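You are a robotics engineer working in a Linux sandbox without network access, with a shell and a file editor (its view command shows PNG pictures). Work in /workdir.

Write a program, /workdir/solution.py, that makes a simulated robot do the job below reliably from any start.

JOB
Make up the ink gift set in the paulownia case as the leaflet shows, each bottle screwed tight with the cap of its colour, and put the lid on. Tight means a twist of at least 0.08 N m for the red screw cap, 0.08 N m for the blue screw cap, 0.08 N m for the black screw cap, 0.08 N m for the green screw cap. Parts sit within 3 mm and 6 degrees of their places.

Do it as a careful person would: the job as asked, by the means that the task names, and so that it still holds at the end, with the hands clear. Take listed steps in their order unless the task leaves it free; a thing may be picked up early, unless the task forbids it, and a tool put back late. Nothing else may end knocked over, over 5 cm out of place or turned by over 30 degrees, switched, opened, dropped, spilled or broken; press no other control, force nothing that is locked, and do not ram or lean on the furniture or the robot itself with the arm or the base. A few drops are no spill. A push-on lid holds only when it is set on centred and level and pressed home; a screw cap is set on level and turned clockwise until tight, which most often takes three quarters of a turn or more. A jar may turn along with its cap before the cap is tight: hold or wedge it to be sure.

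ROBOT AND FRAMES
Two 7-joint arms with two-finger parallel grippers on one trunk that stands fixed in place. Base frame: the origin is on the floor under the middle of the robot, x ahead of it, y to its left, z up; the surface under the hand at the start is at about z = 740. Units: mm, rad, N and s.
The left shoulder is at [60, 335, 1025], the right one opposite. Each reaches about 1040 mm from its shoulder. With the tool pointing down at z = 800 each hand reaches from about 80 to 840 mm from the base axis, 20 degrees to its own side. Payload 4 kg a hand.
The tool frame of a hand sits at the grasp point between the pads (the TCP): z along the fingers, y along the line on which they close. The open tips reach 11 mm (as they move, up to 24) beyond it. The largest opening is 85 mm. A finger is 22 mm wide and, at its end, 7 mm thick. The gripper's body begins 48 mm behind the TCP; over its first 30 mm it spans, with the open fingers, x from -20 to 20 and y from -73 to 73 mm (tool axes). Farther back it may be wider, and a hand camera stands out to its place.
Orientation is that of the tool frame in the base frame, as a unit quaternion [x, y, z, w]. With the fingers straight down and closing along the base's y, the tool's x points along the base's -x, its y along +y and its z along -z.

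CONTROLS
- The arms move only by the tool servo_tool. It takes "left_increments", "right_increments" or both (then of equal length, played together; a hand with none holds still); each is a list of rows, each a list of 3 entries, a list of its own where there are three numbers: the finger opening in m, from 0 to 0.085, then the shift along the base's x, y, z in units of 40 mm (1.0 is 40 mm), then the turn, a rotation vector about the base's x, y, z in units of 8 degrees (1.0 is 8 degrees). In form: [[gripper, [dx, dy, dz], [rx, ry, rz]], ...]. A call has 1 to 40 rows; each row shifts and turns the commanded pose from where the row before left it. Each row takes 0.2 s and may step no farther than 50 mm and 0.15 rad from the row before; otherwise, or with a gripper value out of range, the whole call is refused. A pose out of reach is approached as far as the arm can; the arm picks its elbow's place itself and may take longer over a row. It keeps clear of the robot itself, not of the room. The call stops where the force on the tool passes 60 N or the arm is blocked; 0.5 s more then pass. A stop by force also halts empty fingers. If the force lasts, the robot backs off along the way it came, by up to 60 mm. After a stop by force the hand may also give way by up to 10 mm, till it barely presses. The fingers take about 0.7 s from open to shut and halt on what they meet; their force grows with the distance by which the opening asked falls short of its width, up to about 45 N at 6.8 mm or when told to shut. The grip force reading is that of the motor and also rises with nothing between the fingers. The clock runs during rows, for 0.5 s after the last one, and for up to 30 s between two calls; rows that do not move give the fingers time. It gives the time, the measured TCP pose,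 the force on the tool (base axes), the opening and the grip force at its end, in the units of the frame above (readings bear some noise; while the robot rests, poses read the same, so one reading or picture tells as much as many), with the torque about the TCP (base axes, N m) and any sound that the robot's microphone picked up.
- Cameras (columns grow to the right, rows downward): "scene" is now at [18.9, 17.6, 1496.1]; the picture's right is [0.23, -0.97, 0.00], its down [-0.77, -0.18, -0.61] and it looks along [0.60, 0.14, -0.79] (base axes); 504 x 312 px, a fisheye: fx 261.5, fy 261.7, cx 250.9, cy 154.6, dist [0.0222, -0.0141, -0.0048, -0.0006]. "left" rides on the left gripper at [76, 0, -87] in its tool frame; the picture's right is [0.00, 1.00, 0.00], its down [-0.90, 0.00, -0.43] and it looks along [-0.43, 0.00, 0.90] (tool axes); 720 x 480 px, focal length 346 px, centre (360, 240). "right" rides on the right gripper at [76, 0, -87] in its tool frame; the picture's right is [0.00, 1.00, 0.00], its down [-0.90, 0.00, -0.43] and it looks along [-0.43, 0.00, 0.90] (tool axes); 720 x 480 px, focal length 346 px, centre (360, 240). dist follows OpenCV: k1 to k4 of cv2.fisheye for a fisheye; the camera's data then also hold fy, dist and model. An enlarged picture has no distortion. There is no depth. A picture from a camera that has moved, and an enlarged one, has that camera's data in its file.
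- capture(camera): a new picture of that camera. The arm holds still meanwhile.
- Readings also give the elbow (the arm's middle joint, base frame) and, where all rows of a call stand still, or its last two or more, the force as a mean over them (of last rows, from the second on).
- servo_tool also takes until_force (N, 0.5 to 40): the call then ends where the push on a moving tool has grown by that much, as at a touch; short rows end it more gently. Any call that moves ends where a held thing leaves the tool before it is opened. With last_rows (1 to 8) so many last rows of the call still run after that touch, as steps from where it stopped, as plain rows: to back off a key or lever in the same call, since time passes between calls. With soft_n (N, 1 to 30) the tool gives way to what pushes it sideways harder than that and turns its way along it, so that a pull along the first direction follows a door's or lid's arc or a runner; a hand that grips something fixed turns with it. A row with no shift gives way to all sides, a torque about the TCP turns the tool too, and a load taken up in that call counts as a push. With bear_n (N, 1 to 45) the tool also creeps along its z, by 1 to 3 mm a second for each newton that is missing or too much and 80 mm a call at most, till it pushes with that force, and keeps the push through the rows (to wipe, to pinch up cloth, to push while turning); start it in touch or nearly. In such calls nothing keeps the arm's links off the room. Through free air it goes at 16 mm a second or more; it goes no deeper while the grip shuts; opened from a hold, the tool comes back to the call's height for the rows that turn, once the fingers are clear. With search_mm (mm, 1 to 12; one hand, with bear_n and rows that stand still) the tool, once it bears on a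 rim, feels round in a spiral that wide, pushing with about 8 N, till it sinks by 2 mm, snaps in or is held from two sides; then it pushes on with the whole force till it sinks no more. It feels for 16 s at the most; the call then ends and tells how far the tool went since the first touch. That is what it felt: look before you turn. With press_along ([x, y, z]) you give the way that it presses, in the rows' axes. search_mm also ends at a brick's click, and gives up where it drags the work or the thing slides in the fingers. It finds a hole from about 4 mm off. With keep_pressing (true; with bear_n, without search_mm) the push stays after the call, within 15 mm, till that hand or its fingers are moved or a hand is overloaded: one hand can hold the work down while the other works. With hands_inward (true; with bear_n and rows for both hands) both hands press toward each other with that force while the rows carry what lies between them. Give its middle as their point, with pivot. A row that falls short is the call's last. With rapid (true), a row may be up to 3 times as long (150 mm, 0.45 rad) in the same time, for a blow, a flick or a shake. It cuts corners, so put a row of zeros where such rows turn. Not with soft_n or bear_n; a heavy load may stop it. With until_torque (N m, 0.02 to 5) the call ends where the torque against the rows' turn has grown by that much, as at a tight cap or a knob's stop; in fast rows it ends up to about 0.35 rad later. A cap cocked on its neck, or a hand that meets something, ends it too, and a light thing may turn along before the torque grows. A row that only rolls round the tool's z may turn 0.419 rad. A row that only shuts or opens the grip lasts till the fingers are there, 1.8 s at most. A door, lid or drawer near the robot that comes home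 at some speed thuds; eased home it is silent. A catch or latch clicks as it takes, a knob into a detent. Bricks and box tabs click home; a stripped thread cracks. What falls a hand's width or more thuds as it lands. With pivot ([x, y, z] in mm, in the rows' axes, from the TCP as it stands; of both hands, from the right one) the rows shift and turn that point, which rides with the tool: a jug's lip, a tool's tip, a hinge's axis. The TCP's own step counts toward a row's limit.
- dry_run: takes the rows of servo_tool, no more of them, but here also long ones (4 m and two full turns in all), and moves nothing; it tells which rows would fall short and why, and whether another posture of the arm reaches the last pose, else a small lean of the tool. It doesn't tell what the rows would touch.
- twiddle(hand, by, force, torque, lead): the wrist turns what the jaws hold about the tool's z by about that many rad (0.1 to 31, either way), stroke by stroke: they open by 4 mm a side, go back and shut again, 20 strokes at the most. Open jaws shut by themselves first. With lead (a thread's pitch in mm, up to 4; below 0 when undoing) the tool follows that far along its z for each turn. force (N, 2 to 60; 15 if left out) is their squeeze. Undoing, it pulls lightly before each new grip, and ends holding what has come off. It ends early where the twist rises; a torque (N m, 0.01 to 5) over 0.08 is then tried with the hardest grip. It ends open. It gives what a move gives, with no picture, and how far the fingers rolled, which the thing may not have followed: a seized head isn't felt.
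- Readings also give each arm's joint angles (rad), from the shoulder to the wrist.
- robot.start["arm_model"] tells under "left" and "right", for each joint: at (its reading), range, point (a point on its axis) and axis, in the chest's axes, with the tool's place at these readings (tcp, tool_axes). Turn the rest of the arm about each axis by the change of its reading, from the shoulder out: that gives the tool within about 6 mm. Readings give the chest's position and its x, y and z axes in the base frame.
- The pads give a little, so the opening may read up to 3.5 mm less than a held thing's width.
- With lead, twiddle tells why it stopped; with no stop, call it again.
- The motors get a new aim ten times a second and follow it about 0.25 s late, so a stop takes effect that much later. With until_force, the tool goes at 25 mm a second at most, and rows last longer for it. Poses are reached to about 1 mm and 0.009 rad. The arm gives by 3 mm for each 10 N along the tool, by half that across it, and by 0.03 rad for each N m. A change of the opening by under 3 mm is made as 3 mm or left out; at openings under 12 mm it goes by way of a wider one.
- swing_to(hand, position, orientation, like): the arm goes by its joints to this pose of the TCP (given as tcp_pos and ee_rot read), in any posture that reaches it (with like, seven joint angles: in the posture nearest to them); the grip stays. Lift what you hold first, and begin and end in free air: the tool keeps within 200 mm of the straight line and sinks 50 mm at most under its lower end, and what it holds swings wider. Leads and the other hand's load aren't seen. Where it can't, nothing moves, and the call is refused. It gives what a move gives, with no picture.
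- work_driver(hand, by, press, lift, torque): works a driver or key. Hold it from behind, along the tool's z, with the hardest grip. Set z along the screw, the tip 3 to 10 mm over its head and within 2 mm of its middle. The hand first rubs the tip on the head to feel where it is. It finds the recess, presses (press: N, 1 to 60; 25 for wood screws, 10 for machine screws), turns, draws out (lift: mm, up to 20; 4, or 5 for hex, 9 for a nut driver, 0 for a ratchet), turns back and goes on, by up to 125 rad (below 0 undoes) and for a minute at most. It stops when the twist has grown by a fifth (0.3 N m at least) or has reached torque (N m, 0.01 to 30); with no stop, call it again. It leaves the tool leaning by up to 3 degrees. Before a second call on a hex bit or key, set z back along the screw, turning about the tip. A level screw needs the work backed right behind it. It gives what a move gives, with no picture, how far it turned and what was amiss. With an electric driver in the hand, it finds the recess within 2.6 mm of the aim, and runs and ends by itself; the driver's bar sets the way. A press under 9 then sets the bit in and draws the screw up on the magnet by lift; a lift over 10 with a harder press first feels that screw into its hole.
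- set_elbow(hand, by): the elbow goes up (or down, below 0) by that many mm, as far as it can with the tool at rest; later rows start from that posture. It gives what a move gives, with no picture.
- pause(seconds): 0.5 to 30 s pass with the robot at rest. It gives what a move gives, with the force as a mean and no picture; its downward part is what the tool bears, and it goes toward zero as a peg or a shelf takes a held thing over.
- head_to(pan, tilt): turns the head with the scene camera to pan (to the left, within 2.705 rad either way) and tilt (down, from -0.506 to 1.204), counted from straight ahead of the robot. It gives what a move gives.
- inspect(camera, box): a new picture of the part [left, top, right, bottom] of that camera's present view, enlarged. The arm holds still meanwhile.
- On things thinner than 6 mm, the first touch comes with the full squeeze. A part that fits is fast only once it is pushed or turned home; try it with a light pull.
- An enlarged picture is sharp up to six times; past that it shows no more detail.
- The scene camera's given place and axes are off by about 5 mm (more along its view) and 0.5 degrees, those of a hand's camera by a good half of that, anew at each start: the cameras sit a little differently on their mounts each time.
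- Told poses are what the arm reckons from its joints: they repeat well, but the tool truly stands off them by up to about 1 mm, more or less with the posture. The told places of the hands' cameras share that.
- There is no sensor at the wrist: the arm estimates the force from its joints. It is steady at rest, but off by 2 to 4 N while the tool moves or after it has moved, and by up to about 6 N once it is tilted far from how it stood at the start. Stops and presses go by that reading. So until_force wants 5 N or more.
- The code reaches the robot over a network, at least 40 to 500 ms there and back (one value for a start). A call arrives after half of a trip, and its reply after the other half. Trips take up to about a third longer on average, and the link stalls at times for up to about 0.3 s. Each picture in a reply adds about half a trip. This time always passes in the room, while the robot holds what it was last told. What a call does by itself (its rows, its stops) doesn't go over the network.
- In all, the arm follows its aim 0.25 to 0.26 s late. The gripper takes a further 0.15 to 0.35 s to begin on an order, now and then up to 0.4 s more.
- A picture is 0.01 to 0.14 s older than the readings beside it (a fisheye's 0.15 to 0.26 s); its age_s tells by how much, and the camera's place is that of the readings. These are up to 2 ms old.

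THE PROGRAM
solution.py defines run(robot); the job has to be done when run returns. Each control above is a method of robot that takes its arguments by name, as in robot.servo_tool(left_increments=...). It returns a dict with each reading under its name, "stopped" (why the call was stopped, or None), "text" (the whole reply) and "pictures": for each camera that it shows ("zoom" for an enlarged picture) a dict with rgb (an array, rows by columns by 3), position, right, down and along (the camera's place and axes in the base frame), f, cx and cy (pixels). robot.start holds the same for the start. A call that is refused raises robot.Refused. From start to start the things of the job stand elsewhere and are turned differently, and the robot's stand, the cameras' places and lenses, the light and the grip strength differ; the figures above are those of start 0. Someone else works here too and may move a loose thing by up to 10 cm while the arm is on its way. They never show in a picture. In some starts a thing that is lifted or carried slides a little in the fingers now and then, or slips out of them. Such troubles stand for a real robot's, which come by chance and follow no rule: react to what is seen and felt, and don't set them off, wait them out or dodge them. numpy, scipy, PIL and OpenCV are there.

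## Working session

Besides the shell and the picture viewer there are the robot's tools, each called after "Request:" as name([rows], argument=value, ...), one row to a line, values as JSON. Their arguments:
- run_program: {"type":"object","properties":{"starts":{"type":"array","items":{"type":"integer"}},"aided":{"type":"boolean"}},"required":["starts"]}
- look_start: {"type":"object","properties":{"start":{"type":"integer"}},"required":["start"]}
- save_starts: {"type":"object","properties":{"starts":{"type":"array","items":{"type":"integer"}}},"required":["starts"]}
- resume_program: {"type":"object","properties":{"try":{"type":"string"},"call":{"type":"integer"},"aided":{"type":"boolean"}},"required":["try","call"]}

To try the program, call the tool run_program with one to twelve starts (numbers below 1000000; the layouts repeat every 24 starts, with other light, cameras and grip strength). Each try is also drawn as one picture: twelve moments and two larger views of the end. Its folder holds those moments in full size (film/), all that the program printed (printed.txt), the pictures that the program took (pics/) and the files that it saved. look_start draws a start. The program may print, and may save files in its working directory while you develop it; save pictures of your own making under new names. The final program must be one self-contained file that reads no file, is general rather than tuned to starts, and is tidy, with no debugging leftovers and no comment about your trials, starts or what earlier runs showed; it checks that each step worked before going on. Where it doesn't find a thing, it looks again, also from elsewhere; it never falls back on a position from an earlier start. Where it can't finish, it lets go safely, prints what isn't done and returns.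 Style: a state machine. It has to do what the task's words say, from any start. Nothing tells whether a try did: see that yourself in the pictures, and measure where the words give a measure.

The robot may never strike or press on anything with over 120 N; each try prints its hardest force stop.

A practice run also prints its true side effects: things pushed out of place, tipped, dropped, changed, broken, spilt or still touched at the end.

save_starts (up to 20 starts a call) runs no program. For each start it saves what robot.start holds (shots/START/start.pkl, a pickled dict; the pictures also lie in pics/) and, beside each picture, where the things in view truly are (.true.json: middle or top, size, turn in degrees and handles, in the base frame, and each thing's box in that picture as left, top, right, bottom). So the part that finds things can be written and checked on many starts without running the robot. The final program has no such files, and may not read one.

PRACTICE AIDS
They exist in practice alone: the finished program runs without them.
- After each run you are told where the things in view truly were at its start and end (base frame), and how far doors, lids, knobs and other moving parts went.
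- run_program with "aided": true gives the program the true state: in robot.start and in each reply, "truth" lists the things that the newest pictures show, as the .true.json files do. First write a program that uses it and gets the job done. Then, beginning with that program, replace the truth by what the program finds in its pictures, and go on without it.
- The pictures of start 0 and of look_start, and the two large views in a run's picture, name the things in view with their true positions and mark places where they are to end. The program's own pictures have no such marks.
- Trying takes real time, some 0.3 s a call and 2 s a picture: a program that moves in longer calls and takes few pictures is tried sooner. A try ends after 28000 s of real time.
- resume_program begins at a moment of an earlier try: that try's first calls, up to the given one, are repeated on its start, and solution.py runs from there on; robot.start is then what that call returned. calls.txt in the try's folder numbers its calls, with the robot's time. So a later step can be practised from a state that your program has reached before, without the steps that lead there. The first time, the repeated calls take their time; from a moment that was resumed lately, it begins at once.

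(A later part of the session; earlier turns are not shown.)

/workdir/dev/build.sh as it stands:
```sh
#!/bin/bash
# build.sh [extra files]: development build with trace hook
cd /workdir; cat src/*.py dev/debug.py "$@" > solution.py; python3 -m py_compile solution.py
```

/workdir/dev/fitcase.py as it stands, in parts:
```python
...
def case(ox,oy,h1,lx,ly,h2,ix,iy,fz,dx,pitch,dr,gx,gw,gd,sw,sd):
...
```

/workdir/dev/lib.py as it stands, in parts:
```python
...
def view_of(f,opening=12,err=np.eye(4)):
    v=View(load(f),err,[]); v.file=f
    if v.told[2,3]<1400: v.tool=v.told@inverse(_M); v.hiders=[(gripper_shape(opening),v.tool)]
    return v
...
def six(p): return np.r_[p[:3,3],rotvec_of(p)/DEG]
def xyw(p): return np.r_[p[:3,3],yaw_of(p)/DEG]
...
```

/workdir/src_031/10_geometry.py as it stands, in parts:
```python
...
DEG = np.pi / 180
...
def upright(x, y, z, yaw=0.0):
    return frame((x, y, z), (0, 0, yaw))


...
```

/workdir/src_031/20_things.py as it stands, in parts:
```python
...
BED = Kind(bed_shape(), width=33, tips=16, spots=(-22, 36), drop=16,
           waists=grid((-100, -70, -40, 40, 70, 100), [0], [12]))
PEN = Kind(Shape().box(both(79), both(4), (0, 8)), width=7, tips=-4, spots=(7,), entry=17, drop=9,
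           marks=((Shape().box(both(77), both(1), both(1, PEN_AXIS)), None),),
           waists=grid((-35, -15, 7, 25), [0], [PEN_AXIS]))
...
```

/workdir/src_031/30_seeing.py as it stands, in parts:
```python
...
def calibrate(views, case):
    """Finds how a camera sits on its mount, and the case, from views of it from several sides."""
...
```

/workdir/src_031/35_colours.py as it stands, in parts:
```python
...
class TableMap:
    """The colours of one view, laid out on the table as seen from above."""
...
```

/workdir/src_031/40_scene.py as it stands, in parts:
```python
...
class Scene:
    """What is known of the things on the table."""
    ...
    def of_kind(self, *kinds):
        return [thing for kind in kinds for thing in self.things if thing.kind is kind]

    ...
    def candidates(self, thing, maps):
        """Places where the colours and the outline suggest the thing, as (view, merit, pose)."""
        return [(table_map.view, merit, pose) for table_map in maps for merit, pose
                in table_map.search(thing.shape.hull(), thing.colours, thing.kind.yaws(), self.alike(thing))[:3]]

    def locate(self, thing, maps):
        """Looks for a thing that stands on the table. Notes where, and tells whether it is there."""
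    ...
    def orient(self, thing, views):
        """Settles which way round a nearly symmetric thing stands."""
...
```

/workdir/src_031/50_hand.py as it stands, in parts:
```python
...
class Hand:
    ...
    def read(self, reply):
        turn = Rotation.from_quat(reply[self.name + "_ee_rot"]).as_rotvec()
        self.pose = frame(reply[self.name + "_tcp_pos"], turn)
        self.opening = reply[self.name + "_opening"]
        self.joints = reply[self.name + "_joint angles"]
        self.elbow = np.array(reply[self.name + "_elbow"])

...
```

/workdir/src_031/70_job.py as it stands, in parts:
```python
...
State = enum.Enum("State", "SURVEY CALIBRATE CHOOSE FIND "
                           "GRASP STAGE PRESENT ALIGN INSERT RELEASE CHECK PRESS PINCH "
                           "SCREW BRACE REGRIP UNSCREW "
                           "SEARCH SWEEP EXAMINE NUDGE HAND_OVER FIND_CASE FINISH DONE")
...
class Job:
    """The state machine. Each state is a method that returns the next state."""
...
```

View /workdir/view/open_031.png

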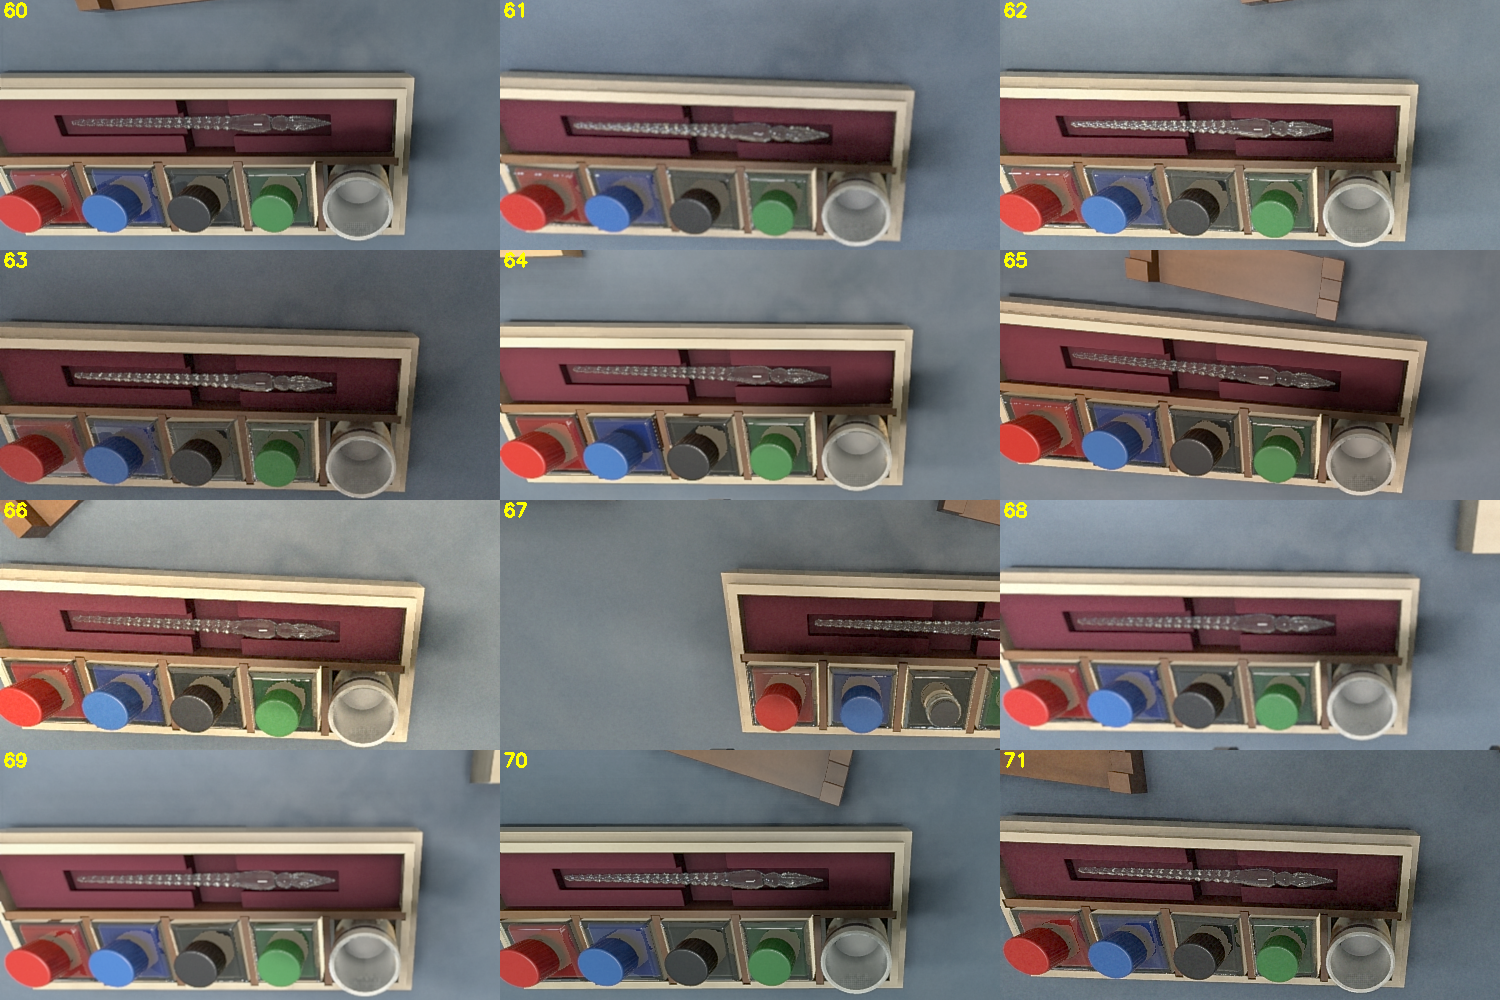

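```bash
cd /workdir && cat dev/lib.py; cat dev/before_lid.py; grep -h -B0 "orient pen bed" runs/02[2-9]_*/log.txt runs/030_*/log.txt | head -3; cat src/30_seeing.py
```

```text
# offline helpers: loads the sources and stored pictures
import glob,json,os,time,sys
for _f in sorted(glob.glob('/workdir/src/*.py')): exec(compile(open(_f).read(),_f,'exec'))
np.set_printoptions(precision=2,suppress=True,linewidth=170)
def load(f):
    p=json.load(open(f[:-4]+'.json')); p['rgb']=np.ascontiguousarray(cv2.imread(f)[:,:,::-1]); return p
_M=np.eye(4); _a=np.radians(25.5); _M[:3,:3]=np.c_[[0,1,0],[-np.cos(_a),0,-np.sin(_a)],[-np.sin(_a),0,np.cos(_a)]]; _M[:3,3]=[76.3,0,-86.4]
def view_of(f,opening=12,err=np.eye(4)):
    v=View(load(f),err,[]); v.file=f
    if v.told[2,3]<1400: v.tool=v.told@inverse(_M); v.hiders=[(gripper_shape(opening),v.tool)]
    return v
def canvas(v,k=2,gamma=0.75):
    return cv2.resize((255*(np.clip(v.image[:,:,::-1],0,255)/255.)**gamma).astype(np.uint8),None,fx=k,fy=k,interpolation=cv2.INTER_CUBIC)
def dots(im,px,k,col,r=1):
    for u in px: cv2.circle(im,tuple(int(round(((x+.5)*k-.5)*16)) for x in np.clip(u,-1e4,1e4)),int(16*r),col,-1,cv2.LINE_AA,4)
def overlay(v,shape,pose,k=2,im=None,others=()):
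    im=canvas(v,k) if im is None else im
    m=Match(v,shape,pose,2,others); px=v.project(carry(pose,m.points)); ok=m.found.copy(); ok[m.found]=np.abs(m.errors(pose))<1
    dots(im,px[ok],k,(0,255,0)); dots(im,px[~ok],k,(0,0,255)); return im
def six(p): return np.r_[p[:3,3],rotvec_of(p)/DEG]
def xyw(p): return np.r_[p[:3,3],yaw_of(p)/DEG]
def truth(k):
    T={}
    for c in ('scene','left','right'):
        for t in json.load(open(f'/workdir/shots/{k}/pics/000_{c}.true.json'))['things']:
            n=t['name']
            if n=='short divider': n+=str(t['centre'])
            T[n]=upright(*t['centre'][:2],t['foot_top_z'][0],t['yaw']*DEG)
    if 'long divider' in T: T['rack']=T['long divider']@frame((0,-30,-8))
    if 'gift glass pen' in T: T['rest']=T['gift glass pen']@frame((-9,0,0)); T['rest'][2,3]=740
    return T
import pickle
def trace(*a): pass
def _shape(b,c):
    s=Shape(); s.boxes,s.cylinders=b,c; return s
def _solids(o): return [(_shape(b,c),p) for b,c,p in o]
def records(run,tags=None,name=''):
    out=[]; f=open(f'/workdir/runs/{run}/fits.pkl','rb'); last=None
    while True:
        try: r=pickle.load(f)
        except EOFError: break
        if tags and r['tag'] not in tags or name not in r['name']: continue
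        key=(r['tag'],r['name'],r['views'][0][0])
        if key==last: out[-1]['poses'].append(r['pose']); continue
        last=key; r['run']=run; r['poses']=[r['pose']]; r['others']=_solids(r['others']); out.append(r)
    return out
@functools.lru_cache(None)
def picfiles(run):
    calls=[int(l.split()[0]) for l in open(f'/workdir/runs/{run}/calls.txt') if 'capture' in l or 'inspect' in l]
    fs=sorted((f for f in glob.glob(f'/workdir/runs/{run}/pics/*.png') if '/000_' not in f),key=lambda f:int(os.path.basename(f).split('_')[0]))
    assert len(fs)==len(calls),(len(fs),len(calls)); return dict(zip(calls,fs))
def rviews(r):
    vs=[]
    for call,pose,h in r['views']:
        f=picfiles(r['run'])[call]
        v=View(load(f),np.eye(4),_solids(h)); v.pose=pose; v.file=f; vs.append(v)
        for i,(s,p) in enumerate(v.hiders):
            if len(s.boxes)>8: o=2*min(abs(s.boxes[0][:,1])); v.hiders[i]=((hand_shape if s.cylinders else gripper_shape)(o),p)
    return vs
def kind_of(name): return {t.name:t.kind for t in Scene().things}[name]
def terr(r,pose):
    h=kind_of(r['name']).shape.hull(); c=carry(pose,(h.min(0)+h.max(0))/2)
    t=min(r['truth'],key=lambda t:norm(np.array(t['centre'])-c)); return c-t['centre'],t
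def crop(v,shape,pose,others=(),size=300,pad=12,draw=True):
    px=v.project(carry(pose,shape.hull())); c=(px.min(0)+px.max(0))/2; h=np.ptp(px,axis=0).max()/2+pad; k=size/2/h
    A=np.array([[k,0,size/2-k*c[0]],[0,k,size/2-k*c[1]]])
    im=cv2.warpAffine((255*(np.clip(v.image[:,:,::-1],0,255)/255.)**0.65).astype(np.uint8),A,(size,size),flags=cv2.INTER_CUBIC)
    if draw:
        m=Match(v,shape,pose,2,others); p=v.project(carry(pose,m.points))@A[:,:2].T+A[:,2]; ok=m.found.copy(); ok[m.found]=np.abs(m.errors(pose))<1
        for u,o in zip(p,ok): cv2.circle(im,tuple(int(x*16) for x in u),20,(0,255,0) if o else (255,0,255),-1,cv2.LINE_AA,4)
    return im
def sheet(ims,cols,name='a'):
    ims=list(ims)+[np.zeros_like(ims[0])]*(-len(ims)%cols)
    cv2.imwrite(f'/workdir/view/{name}.jpg',np.vstack([np.hstack(ims[i:i+cols]) for i in range(0,len(ims),cols)]))
def pmap(f,xs):
    import multiprocessing as mp
    with mp.get_context('fork').Pool(os.cpu_count()) as p: return p.map(f,xs,1)
# before_lid.py RUNPREFIX: the last picture that a hand took while checking the open case, for each try
import sys,glob,os,cv2,json,numpy as np
H=[]
for r in sorted(glob.glob(f'/workdir/runs/{sys.argv[1]}*')):
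    fs=sorted(glob.glob(r+'/pics/*.png'),key=lambda f:int(os.path.basename(f).split('_')[0]))
    def checking(k):
        j=json.load(open(fs[k][:-4]+'.json')); im=cv2.imread(fs[k]).astype(int)
        wine=((im[...,2]>1.8*im[...,1]+5)&(im[...,0]>im[...,1])).sum()
        return 'zoom' not in fs[k] and 'zoom' in fs[k+1] and abs(j['position'][2]-977)<12 and j['right'][1]<-.98 and wine>2500
    i=next(k for k in range(len(fs)-2,0,-1) if checking(k))
    print(os.path.basename(r),os.path.basename(fs[i]),len(fs)-i,'from the end')
    h=(255*(cv2.imread(fs[i])/255.)**.7).astype(np.uint8)[40:290,0:500].copy()
    cv2.putText(h,r.split('start')[-1],(3,16),0,.6,(0,255,255),2); H.append(h)
while len(H)%3: H.append(H[0]*0)
cv2.imwrite(f'/workdir/view/open_{sys.argv[1]}.png',np.vstack([np.hstack(H[i:i+3]) for i in range(0,len(H),3)]))
# ---------------------------------------------------------------- seeing edges

DIRECTIONS = 8
TRIALS = 60000


def slack(shift, degrees):
    """How far a pose may be off: along three axes and about them."""
    return np.r_[np.broadcast_to(shift, 3), np.broadcast_to(degrees, 3) * DEG]


def change(amounts):
    return frame(amounts[:3], amounts[3:])


class View:
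    """A picture, the place of its camera, and what may stand in its way as (shape, pose)."""

    def __init__(self, picture, camera_error, hiders):
        axes = np.c_[picture["right"], picture["down"], picture["along"]]
        self.told = frame(picture["position"], rotvec_of(axes))
        self.pose = self.told @ camera_error
        self.focal, self.centre = picture["f"], np.array([picture["cx"], picture["cy"]]) - 0.5
        self.image = cv2.GaussianBlur(np.asarray(picture["rgb"], np.float32), (0, 0), 0.7)
        self.hiders = list(hiders)

    @property
    def eye(self):
        return self.pose[:3, 3]

    def project(self, points, camera=None):
        ahead = carry(inverse(self.pose if camera is None else camera), points)
        return self.centre + self.focal * ahead[..., :2] / np.maximum(ahead[..., 2:], 1.0)

    def sample(self, pixels):
        return cv2.remap(self.image, pixels.astype(np.float32), None, cv2.INTER_CUBIC,
                         borderMode=cv2.BORDER_REPLICATE)

    def shows(self, points, others=(), margin=1.0):
        """Which points lie in the picture with nothing known in front of them."""
        pixels = self.project(points)
        shown = ((pixels > 4) & (pixels < np.array(self.image.shape[1::-1]) - 5)).all(1)
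        for shape, pose in [*self.hiders, *others]:
            back = inverse(pose)
            shown[shown] = ~shape.hides(carry(back, points[shown]), carry(back, self.eye), margin)
        return shown

    def outline(self, shape, pose, others):
        """The shape's edge points in view, their pixels, and the directions across the edges."""
        points, tangents = shape.edges(carry(inverse(pose), self.eye))
        shown = self.shows(carry(pose, points), others)
        points, tangents = points[shown], tangents[shown]
        pixels = self.project(carry(pose, points))
        along = unit(self.project(carry(pose, points + 0.1 * tangents)) - pixels)
        return points, pixels, along[:, ::-1] * (1, -1)

    def edge_maps(self):
        """For each direction, how clearly an edge runs across it at each pixel, from 0 to 1."""
        light = cv2.GaussianBlur(self.image.mean(2), (0, 0), 3) + 25
        slopes = [cv2.Sobel(self.image, cv2.CV_32F, *order, scale=1 / 8) for order in ((1, 0), (0, 1))]
        xx, xy, yy = (np.einsum("ijk,ijk->ij", a, b) / light ** 2
                      for a, b in itertools.combinations_with_replacement(slopes, 2))
        maps = []
        for angle in np.arange(DIRECTIONS) * 2 * np.pi / DIRECTIONS:
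            across = (xx - yy) * float(np.cos(angle)) + 2 * xy * float(np.sin(angle))
            strength = np.sqrt(np.maximum(cv2.GaussianBlur(across, (0, 0), 1.0), 0))
            maps.append(strength / (strength + 0.08))
        return np.pad(np.stack(maps)[:, 1:-1, 1:-1], ((0, 0), (1, 1), (1, 1)))

    def edginess(self, pixels, normals):
        direction = np.rint(np.arctan2(normals[..., 1], normals[..., 0]) / np.pi * DIRECTIONS).astype(int)
        spots = np.clip(np.rint(pixels), 0, np.array(self.image.shape[1::-1]) - 1).astype(np.int32)
        return self.edge_maps[direction % DIRECTIONS, spots[..., 1], spots[..., 0]]


class Match:
    """The edges found in one view within `reach` pixels of those of a shape."""

    def __init__(self, view, shape, pose, reach, others=()):
        self.view = view
        self.grain = max(1.0, 0.55 * view.focal / norm(pose[:3, 3] - view.eye))
        self.points, self.pixels, self.normals = view.outline(shape, pose, others)
        self.found = np.zeros(len(self.points), bool)
        if not len(self.points):
            return
        steps = spread(reach + 1, 0.5)
        lines = self.pixels[:, None] + steps[:, None] * self.normals[:, None]
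        along = self.normals[:, None, ::-1] * (1, -1)
        profile = np.mean([view.sample(lines + side * along) for side in range(-2, 3)], 0)
        slope = norm(profile[:, 2:] - profile[:, :-2]) / (profile.mean((1, 2))[:, None] + 25)
        before, middle, after = slope[:, :-2], slope[:, 1:-1], slope[:, 2:]
        peak = (middle >= before) & (middle > after) & (middle > 0.035)
        merit = peak * np.sqrt(middle) * np.exp(-(steps[2:-2] / reach) ** 2)
        offset = steps[2:-2] + 0.25 * (after - before) / np.maximum(2 * middle - before - after, 1e-6)
        self.found = peak.any(1)
        offset = np.take_along_axis(offset, merit.argmax(1)[:, None], 1)
        self.pixels = self.pixels + self.found[:, None] * offset * self.normals

    def errors(self, pose, camera=None):
        """How far the edges are off, in pixels or, where those are finer, in half millimetres."""
        off = self.view.project(carry(pose, self.points), camera) - self.pixels
        return (off * self.normals).sum(1)[self.found] / self.grain


def settle(errors, guess):
    """Least squares that discounts outliers. Each unknown is expected within -1 and 1."""
    same = np.eye(len(guess))
    for _ in range(3):
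        error = errors(guess)
        slope = np.stack([errors(guess + step) - error for step in 1e-3 * same]) / 1e-3
        weighed = slope / (1 + (error / 0.6) ** 2)
        guess = guess - np.linalg.solve(weighed @ slope.T + 4 * same, weighed @ error + 4 * guess)
    return guess


def borne_out(matches, pose):
    """The share of the edges in view that the pictures show at this pose."""
    agreement = sum(np.exp(-match.errors(pose) ** 4).sum() for match in matches)
    return agreement / max(sum(len(match.points) for match in matches), 12)


def rough_fits(shape, placed, views, others):
    """Tries poses all over the slack; yields the best few that differ, as shares of the slack."""
    outlines = [view.outline(shape, placed(np.zeros(6)), others) for view in views]
    drifts = [np.stack([view.project(carry(placed(step), points))
                        - view.project(carry(placed(-step), points)) for step in np.eye(6) / 2])
              for view, (points, _, _) in zip(views, outlines)]
    drift = np.concatenate(drifts, 1).reshape(6, -1)
    squares, ways = np.linalg.eigh(2 * drift @ drift.T / max(drift.shape[1], 1))
    sweeps, spans = np.sqrt(np.abs(squares)), np.abs(ways).sum(0)
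    step = 1.5
    while np.prod(2 * (sweeps * spans // step) + 1) > TRIALS:
        step *= 1.05
    spots = grid(*[np.arange(-count, count + 1) for count in sweeps * spans // step]) * step
    trials = spots / np.maximum(sweeps, 1e-9) @ ways.T
    spots, trials = (values[np.abs(trials).max(1) < 1.05] for values in (spots, trials))
    merit = sum(view.edginess(pixels[::2] + np.tensordot(trials, drift[:, ::2], 1), normals[::2]).sum(1)
                for view, (_, pixels, normals), drift in zip(views, outlines, drifts))
    merit = (merit + 1e-6) * (1 - 0.03 * norm(trials) ** 2)
    worthwhile = 0.8 * merit.max()
    for _ in range(5):
        best = merit.argmax()
        if merit[best] > worthwhile:
            yield trials[best]
        merit[norm(spots - spots[best]) < max(4, 1.8 * step)] = 0


def fit(shape, pose, views, play, pivot=None, others=()):
    """Lays the shape's edges on those in the views, moving it within `play` in the pivot's axes.

    Gives the pose and the share of its edges in view that the pictures bear out.
    """
    pivot = pose if pivot is None else pivot
    offset = inverse(pivot) @ pose

    def placed(shares):
        return pivot @ change(shares * play) @ offset

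    def errors(shares):
        moved = placed(shares)
        return np.concatenate([match.errors(moved) for match in matches])

    results = []
    for shares in (np.zeros(6), *rough_fits(shape, placed, views, others)):
        for reach in (4, 3, 2, 2):
            matches = [Match(view, shape, placed(shares), reach, others) for view in views]
            shares = settle(errors, shares)
        results.append((placed(shares), borne_out(matches, placed(shares))))
    return max(results, key=lambda result: result[1])


def weight_of(shape, pose, share, views, others):
    """How many more of the edges in view speak for a fitted pose than against it."""
    return (2 * share - 1) * sum(len(view.outline(shape, pose, others)[0]) for view in views)


def register(view, shape, pose, others):
    """Corrects the place of a view's camera by a thing whose pose is known."""
    seen, _ = fit(shape, pose, [view], slack((3, 3, 1.5), 0.15), others=others)
    trace("note", "register", inverse(pose) @ seen, float(_))
    view.pose = pose @ inverse(seen) @ view.pose


def calibrate(views, case):
    """Finds how a camera sits on its mount, and the case, from views of it from several sides."""
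    shape, mount, stand = CASE.shape, slack(7, 0.7), slack((30, 30, 0.1), (0.01, 0.01, 4))
    fits = [fit(shape, case, [view], slack((20, 20, 8), (0.5, 0.5, 2))) for view in views]
    matches = [Match(view, shape, pose, 2) for view, (pose, _) in zip(views, fits)]

    def errors(shares):
        error, moved = change(shares[:6] * mount), case @ change(shares[6:] * stand)
        return np.concatenate([match.errors(moved, match.view.told @ error) for match in matches])

    best = np.zeros(12)
    for leniency in (10, 3, 1):
        best = settle(lambda shares: errors(shares) / leniency, best)
    share = (np.abs(errors(best)) < 1).sum() / max(sum(len(match.points) for match in matches), 100)
    return change(best[:6] * mount), case @ change(best[6:] * stand), share
```

```bash
cd /workdir && grep -n "orient" dev/debug.py; for d in runs/019_* runs/02[2-46-9]_* runs/030_*; do awk -v d=${d#runs/} '/^==/{s=$2;p=$3" "$4} /orient/ && p=="pen bed"{print d, s, $0}' $d/log.txt; done | awk '{a=$(NF-1); b=$NF; d=a-b; if(d<0)d=-d; print int(d), $0}' | sort -n | cut -c1-100 | awk 'NR<25 || NR%12==0'; grep -n "capture\|inspect" runs/031_start65/calls.txt | awk -F: '$1>215 && $1<300' | cut -c1-60 | head -30; ls runs/031_start65/pics | grep png | sort -n | sed -n '48,75p' | tr '\n' ' '; ls runs/031_start67/pics | grep png | sort -n | tail -22 | tr '\n' ' '
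```

```text
55:    elif tag == 'orient': _say('   orient', *[float(f[1]) for f in a[1]])
1 022_start32 EXAMINE    orient 35.82 37.50
7 019_start22 FIND    orient -1.75 -9.17
7 022_start34 EXAMINE    orient 214.10 221.62
18 024_start41 FIND    orient 21.01 39.78
19 022_start34 EXAMINE    orient 242.26 222.28
22 019_start17 FIND    orient 50.95 73.58
24 024_start44 EXAMINE    orient 176.83 152.24
26 019_start21 FIND    orient 43.86 70.60
27 019_start15 FIND    orient 76.71 49.55
27 022_start35 EXAMINE    orient -41.79 -13.99
29 024_start44 EXAMINE    orient 185.78 156.59
30 019_start20 FIND    orient 54.49 84.95
30 019_start8 FIND    orient 76.92 46.61
30 022_start30 EXAMINE    orient 175.62 145.58
31 019_start10 FIND    orient 44.83 75.86
33 019_start11 FIND    orient 46.55 79.97
34 019_start22 FIND    orient 46.93 81.12
35 019_start23 FIND    orient 49.87 85.85
36 019_start19 FIND    orient 45.14 81.84
36 019_start9 FIND    orient 81.17 44.66
39 026_start45 FIND    orient 114.98 154.72
41 023_start45 FIND    orient 108.29 150.04
44 023_start37 FIND    orient 155.31 110.80
46 022_start25 FIND    orient 100.51 54.11
55 026_start37 FIND    orient 159.90 104.05
59 022_start29 FIND    orient 103.03 162.59
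63 026_start43 FIND    orient 84.47 148.14
65 030_start29 FIND    orient 85.51 150.90
68 030_start27 FIND    orient 151.07 82.14
71 022_start27 FIND    orient 148.04 76.68
74 023_start36 FIND    orient 83.14 157.63
117 026_start41 EXAMINE    orient 362.34 244.99
135 026_start40 EXAMINE    orient 350.01 214.10
144 023_start40 EXAMINE    orient 450.19 305.64
216:216 399.3 s capture
225:225 417.6 s capture
227:227 419.3 s inspect
232:232 429.6 s capture
234:234 431.4 s inspect
248:248 456.8 s capture
250:250 458.5 s inspect
256:256 471.8 s capture
263:263 489.5 s capture
273:273 510.1 s capture
275:275 511.8 s inspect
277:277 514.6 s capture
279:279 516.3 s inspect
283:283 522.0 s capture
285:285 523.7 s inspect
288:288 531.0 s capture
290:290 532.6 s inspect
293:293 537.2 s capture
295:295 538.9 s inspect
298:298 546.1 s capture
221_zoom.png 226_left.png 229_zoom.png 242_left.png 244_zoom.png 248_left.png 251_left.png 261_left.png 263_zoom.png 269_left.png 271_zoom.png 286_left.png 288_zoom.png 294_right.png 302_right.png 313_right.png 315_zoom.png 317_right.png 319_zoom.png 323_right.png 325_zoom.png 329_right.png 331_zoom.png 334_right.png 336_zoom.png 339_right.png 341_zoom.png 344_right.png 1233_right.png 1235_zoom.png 1247_right.png 1250_right.png 1259_right.png 1261_zoom.png 1263_right.png 1265_zoom.png 1275_right.png 1277_zoom.png 1281_right.png 1284_right.png 1292_right.png 1294_zoom.png 1296_right.png 1298_zoom.png 1302_right.png 1304_zoom.png 1307_right.png 1309_zoom.png 1317_right.png 1319_zoom.png 
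```

```bash
cd /workdir && python3 - <<'E'
import cv2,numpy as np
g=lambda f:(255*(cv2.imread(f)/255.)**.7).astype(np.uint8)
a=g('runs/031_start65/pics/294_right.png'); b=g('runs/031_start65/pics/302_right.png'); c=g('runs/031_start67/pics/1275_right.png'); d=g('runs/031_start65/pics/313_right.png')
cv2.imwrite('view/a.jpg',np.vstack([np.hstack([a,b]),np.hstack([d,c])]))
E
```

```text
(no output)
```

View /workdir/view/a.jpg

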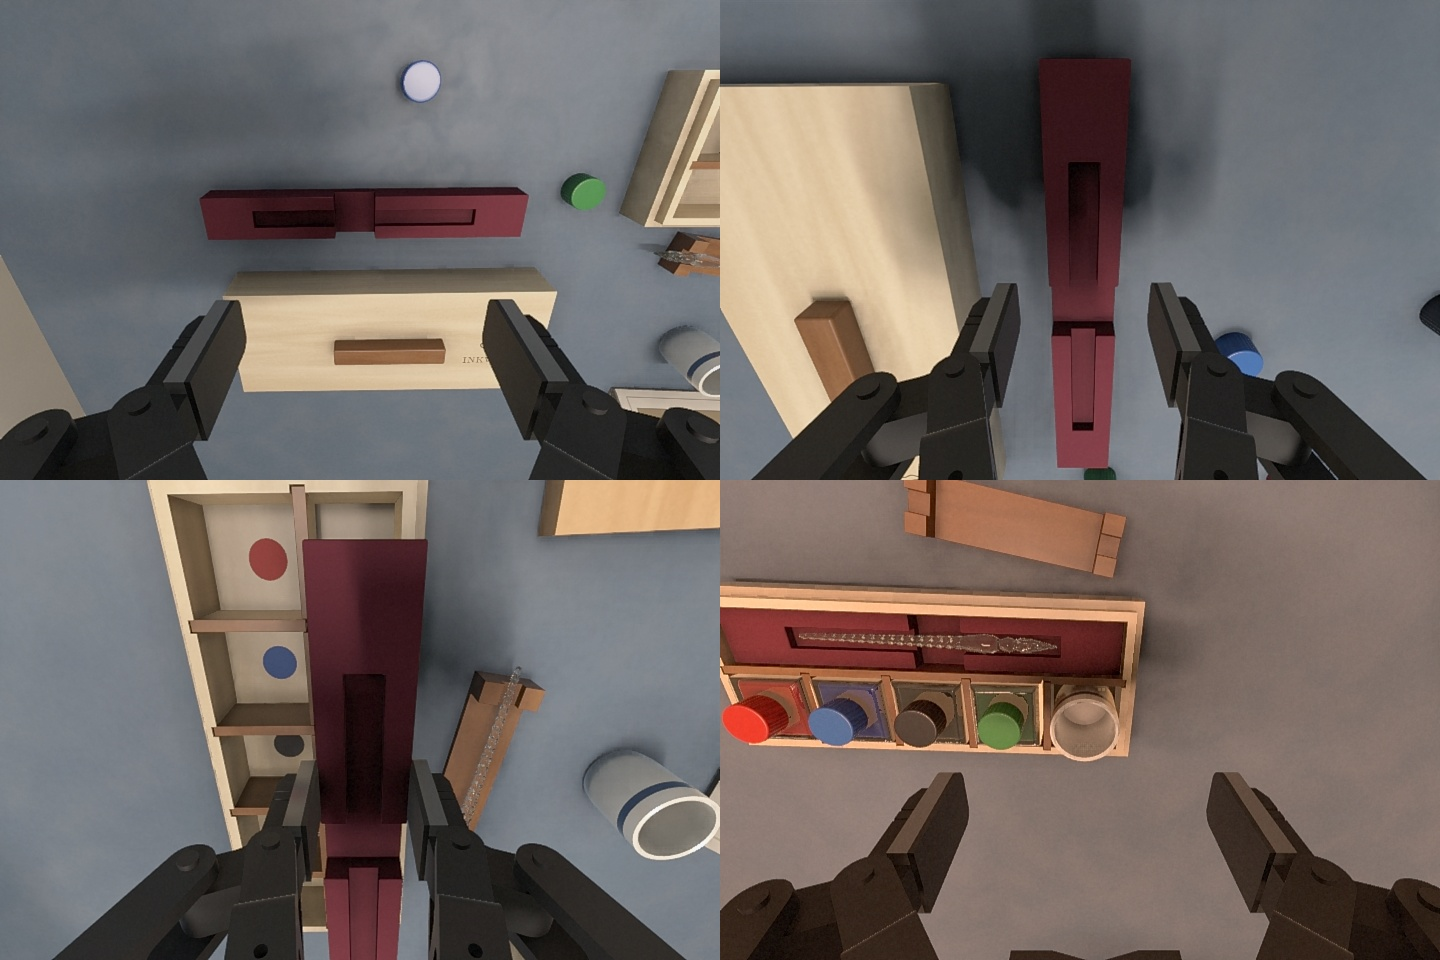

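```bash
cd /workdir && export OMP_NUM_THREADS=1 OPENBLAS_NUM_THREADS=1 && ls runs/031_start65/pics | grep png | sort -n | head -14 | tr '\n' ' '; cat > dev/t_bed.py <<'E'
exec(open('/workdir/dev/lib.py').read())
run='031_start65'
fs=sorted((f for f in glob.glob(f'runs/{run}/pics/*_right.png') if '/000_' not in f),key=lambda f:int(os.path.basename(f).split('_')[0]))
err,pose,share=calibrate([view_of(f,85) for f in fs[:4]],upright(550,0,740,-90*DEG)); print(six(err),xyw(pose),share)
v=view_of(f'runs/{run}/pics/294_right.png',85,err)
def trace(tag,*a):
    if tag=='locate': print([(round(f[1],2),round(f[2],2),xyw(f[3])) for f in a[1]])
    if tag=='orient': print([(xyw(p),w) for p,w in a[1]])
s=Scene(); s.case.pose=pose; b=s.of_kind(BED)[0]
print([(m,xyw(p)) for _,m,p in s.candidates(b,[TableMap(v)])])
s.locate(b,[TableMap(v)]); s.orient(b,[v])
E
python3 dev/t_bed.py
```

```text
000_left.png 000_right.png 000_scene.png 007_zoom.png 012_right.png 016_right.png 021_right.png 026_right.png 038_left.png 042_left.png 047_left.png 052_left.png 061_zoom.png 063_zoom.png [-0.91 -1.74 -1.05 -0.16 -0.17 -0.03] [550.76  -0.56 740.   -89.79] 0.9865930599369085
[(np.float32(0.7776936), array([ 595., -340.,  740.,   90.])), (np.float32(0.6201237), array([ 595., -375.,  740.,   90.]))]
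[(np.float32(0.78), np.float64(0.69), array([ 594.65, -339.31,  739.73,   89.59])), (np.float32(0.62), np.float64(0.48), array([ 594.32, -367.81,  740.03,   89.58]))]
[(array([ 594.71, -339.3 ,  739.61,   89.59]), np.float64(75.35670627991273)), (array([ 594.69, -339.21,  739.64,  -90.42]), np.float64(143.9410979382856))]
```

```bash
cd /workdir && cat > dev/x_stop.py <<'E'

_choose0 = Job.choose
def _choose1(job):
    state = _choose0(job)
    return State.FINISH if job.part and job.part.kind is PEN else state
Job.choose = _choose1
E
dev/build.sh dev/x_stop.py
```

```text
(no output)
```

Request:
run_program(starts=[65], aided=true)

```text
start 65: the program ran to its end; ended at 497 s after 282 calls; force stops 0; side effects: none; picture: runs/032_start65/film.png
truly, at the start (base frame, mm): long divider middle [741.0, 236.0, 763.0], turned -90.0 degrees; short divider middle [696.0, 326.0, 763.0], turned 0.0 degrees; short divider middle [696.0, 266.0, 763.0], turned 0.0 degrees; short divider middle [697.0, 206.0, 763.0], turned 0.0 degrees; short divider middle [697.0, 146.0, 763.0], turned 0.0 degrees; square red ink bottle middle [609.0, 483.0, 765.0], turned -22.0 degrees; square blue ink bottle middle [406.0, 310.0, 765.0], turned -168.0 degrees; square black ink bottle middle [543.0, 361.0, 765.0], turned 133.0 degrees; square green ink bottle middle [545.0, 214.0, 765.0], turned -69.0 degrees; porcelain rinse cup middle [740.0, -33.0, 764.0], turned 127.0 degrees; flocked pen bed middle [594.0, -339.0, 752.0], turned -91.0 degrees; gift glass pen middle [646.0, -32.0, 757.0], turned -101.0 degrees; paulownia case lid middle [704.0, -320.0, 766.0], turned 90.0 degrees; red screw cap middle [439.0, -167.0, 748.0], turned 129.0 degrees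; blue screw cap middle [503.0, -300.0, 748.0], turned -20.0 degrees; black screw cap middle [386.0, -327.0, 748.0], turned 7.0 degrees
truly, at the end (base frame, mm): long divider middle [557.0, -1.0, 760.0], turned -91.0 degrees; short divider middle [534.0, 73.0, 760.0], turned -2.0 degrees; short divider middle [533.0, 24.0, 760.0], turned -1.0 degrees; short divider middle [532.0, -25.0, 760.0], turned -1.0 degrees; short divider middle [531.0, -74.0, 760.0], turned -1.0 degrees; square red ink bottle middle [609.0, 483.0, 765.0], turned -22.0 degrees; square blue ink bottle middle [406.0, 310.0, 765.0], turned -168.0 degrees; square black ink bottle middle [543.0, 361.0, 765.0], turned 133.0 degrees; square green ink bottle middle [545.0, 214.0, 765.0], turned -69.0 degrees; porcelain rinse cup middle [740.0, -33.0, 764.0], turned 127.0 degrees; flocked pen bed middle [578.0, -1.0, 757.0], turned -91.0 degrees; gift glass pen middle [646.0, -32.0, 757.0], turned -101.0 degrees; paulownia case lid middle [704.0, -320.0, 766.0], turned 90.0 degrees; red screw cap middle [439.0, -167.0, 748.0], turned 129.0 degrees; blue screw cap middle [503.0, -300.0, 748.0], turned -20.0 degrees; black screw cap middle [386.0, -327.0, 748.0], turned 7.0 degrees
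Not done: pen, red bottle, blue bottle, black bottle, green bottle, red cap, blue cap, black cap, green cap, cup, lid
```

```bash
cd /workdir && grep -E "locate" runs/032_start65/log.txt | cut -c1-170 | head -20; awk '/^==/{on=($0~"pen bed")} on' runs/032_start65/log.txt | grep -v "rows\|row " | cut -c1-170 | head -40
```

```text
   locate case 0.70/0.73 [551.0 -5.88] 0.40/0.29 [857.9 33.0] T:[-95.0 26.1 0.62] yaw -168.1 tilt 88
   locate lid 0.76/0.96 [705.9 -323.2] 0.49/0.61 [704.6 -278.8] T:[1.85 -3.19 -0.14] yaw -0.6 tilt 0
   locate divider rack 0.79/0.84 [711.2 235.9] 0.78/0.80 [713.5 234.9] T:[-29.8 -0.12 -14.6] yaw -179.8 tilt 0
   locate pen bed 0.84/0.84 [595.8 -340.8] 0.66/0.60 [595.2 -378.2] T:[1.78 -1.80 -0.04] yaw -179.9 tilt 0
   locate pen rest 0.41/0.97 [649.8 -23.2] 0.30/0.44 [656.0 6.33] T:[3.78 8.78 -8.01] yaw 179.5 tilt 88
   locate red bottle 0.53/0.68 [609.3 482.3] 0.53/0.67 [607.9 482.4] T:[0.31 -0.72 -0.06] yaw 98.4 tilt 0
   locate blue bottle 0.49/0.81 [409.0 310.3] 0.61/0.73 [406.6 311.1] T:[3.04 0.31 -0.03] yaw -90.1 tilt 0
   locate black bottle 0.54/0.73 [543.0 360.5] 0.54/0.68 [543.6 360.4] T:[-0.01 -0.49 -0.07] yaw -88.6 tilt 0
   locate green bottle 0.52/0.78 [545.7 213.1] 0.52/0.77 [545.8 212.7] T:[0.66 -0.90 -0.06] yaw 174.5 tilt 0
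   locate cup 0.34/0.85 [741.4 -33.8] 0.17/0.33 [788.9 -43.8] T:[1.45 -0.83 -0.29] yaw -127.0 tilt 0
   locate red cap 0.86/0.99 [440.5 -166.3] 0.83/0.98 [442.4 -168.2] T:[1.50 0.68 -0.27] yaw -129.0 tilt 0
   locate blue cap 0.87/0.99 [503.4 -299.5] 0.86/0.99 [505.2 -301.3] T:[0.41 0.48 -0.27] yaw 20.0 tilt 0
   locate black cap 0.64/0.97 [387.9 -328.7] 0.28/0.91 [663.5 -375.8] T:[1.94 -1.71 -0.25] yaw -7.0 tilt 0
   locate green cap 0.84/0.99 [584.8 -173.5] 0.82/0.98 [583.0 -171.5] T:[145.8 -6.47 -0.28] yaw -129.0 tilt 0
   locate pen bed 0.78/0.69 [594.6 -339.4] 0.63/0.47 [594.0 -368.2] T:[0.55 -0.43 -0.51] yaw -179.5 tilt 0
== FIND pen bed call 237 t 421
   locate pen bed 0.78/0.69 [594.6 -339.4] 0.63/0.47 [594.0 -368.2] T:[0.55 -0.43 -0.51] yaw -179.5 tilt 0
   orient 77.14 147.73
== GRASP pen bed call 243 t 434
   grasp right [594.8 -317.3 778.1] -90.48 [-0.02 -0.00 0.00] True
   refine [-0.39 -0.18 0.16 0.00 0.00 0.09] 0.90 T:[0.43 0.09 -0.57] yaw 0.6 tilt 0 d098
   closed 33.30 [-0.70 -0.50 -1.30] [-0.30 0.18 0.17 -0.02 -0.00 -0.26]
== PRESENT pen bed call 250 t 448
   rough 0.87
   anchor [-2.13 -0.20 -0.68 0.13 0.04 0.32] 0.89 d099
   register [-0.59 1.30 0.36 0.01 0.05 -0.14] 0.96
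   ends 0.96
   inhand [-0.17 0.44 -0.12 -0.06 0.09 0.01] 0.88 T:[0.33 -0.37 -0.98] yaw -0.1 tilt 0 d100
   inhand [-0.23 0.49 -0.14 -0.06 0.21 -0.04] 0.87 T:[0.39 -0.39 -1.02] yaw -0.1 tilt 0 d102
   inhand [-0.23 0.49 -0.13 -0.06 0.22 -0.05] 0.87 T:[0.40 -0.39 -1.02] yaw -0.1 tilt 0 d104
   front 1.00
== ALIGN pen bed call 255 t 455
   rough 0.83
   anchor [-0.03 0.11 -0.86 0.10 0.05 0.05] 0.87 d106
   register [-0.58 1.80 0.17 0.01 0.06 -0.16] 0.96
   ends 0.99
   inhand [-0.08 -0.37 0.22 -0.05 0.03 -0.04] 0.85 T:[0.09 -0.24 -0.41] yaw -0.1 tilt 0 d107
   inhand [-0.16 -0.23 0.40 -0.05 0.20 -0.18] 0.86 T:[0.27 -0.28 -0.66] yaw 0.0 tilt 0 d109
== INSERT pen bed call 259 t 460
   rough 0.82
   anchor [-0.11 0.05 -0.90 0.09 0.03 0.01] 0.93 d111
   register [-0.50 1.93 0.23 0.00 0.06 -0.17] 0.96
   ends 0.99
   inhand [0.20 0.22 -0.09 -0.05 0.01 -0.02] 0.94 T:[0.73 -0.95 -0.62] yaw -0.1 tilt 0 d112
   inhand [0.19 0.28 -0.04 -0.05 0.08 -0.08] 0.94 T:[0.81 -0.93 -0.70] yaw -0.0 tilt 0 d114
   dip 27.39 [0.04 0.30 27.3 0.03 0.03 -0.09] [-2.20 0.00 -0.70] [0.09 -0.38 0.01]
   rough 0.83
   anchor [0.04 -0.13 -0.88 0.09 0.03 -0.01] 0.94 d116
   register [-0.58 1.94 0.18 0.00 0.06 -0.17] 0.95
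   ends 0.95
   inhand [-0.31 0.06 0.15 -0.04 0.00 -0.00] 0.94 T:[-0.00 -0.86 -1.17] yaw -0.1 tilt 0 d117
   inhand [-0.37 0.16 0.29 -0.05 0.11 -0.08] 0.94 T:[0.13 -0.90 -1.35] yaw 0.0 tilt 0 d119
   dip 23.83 [-0.12 -0.45 23.7 0.07 0.03 -0.08] [-1.50 0.30 -1.60] [0.07 -0.25 0.06]
   down 16.03 [0.10 -0.54 15.9 0.07 0.03 -0.08] [-1.70 0.40 -0.60] [0.07 -0.35 0.00]
== RELEASE pen bed call 270 t 474
```

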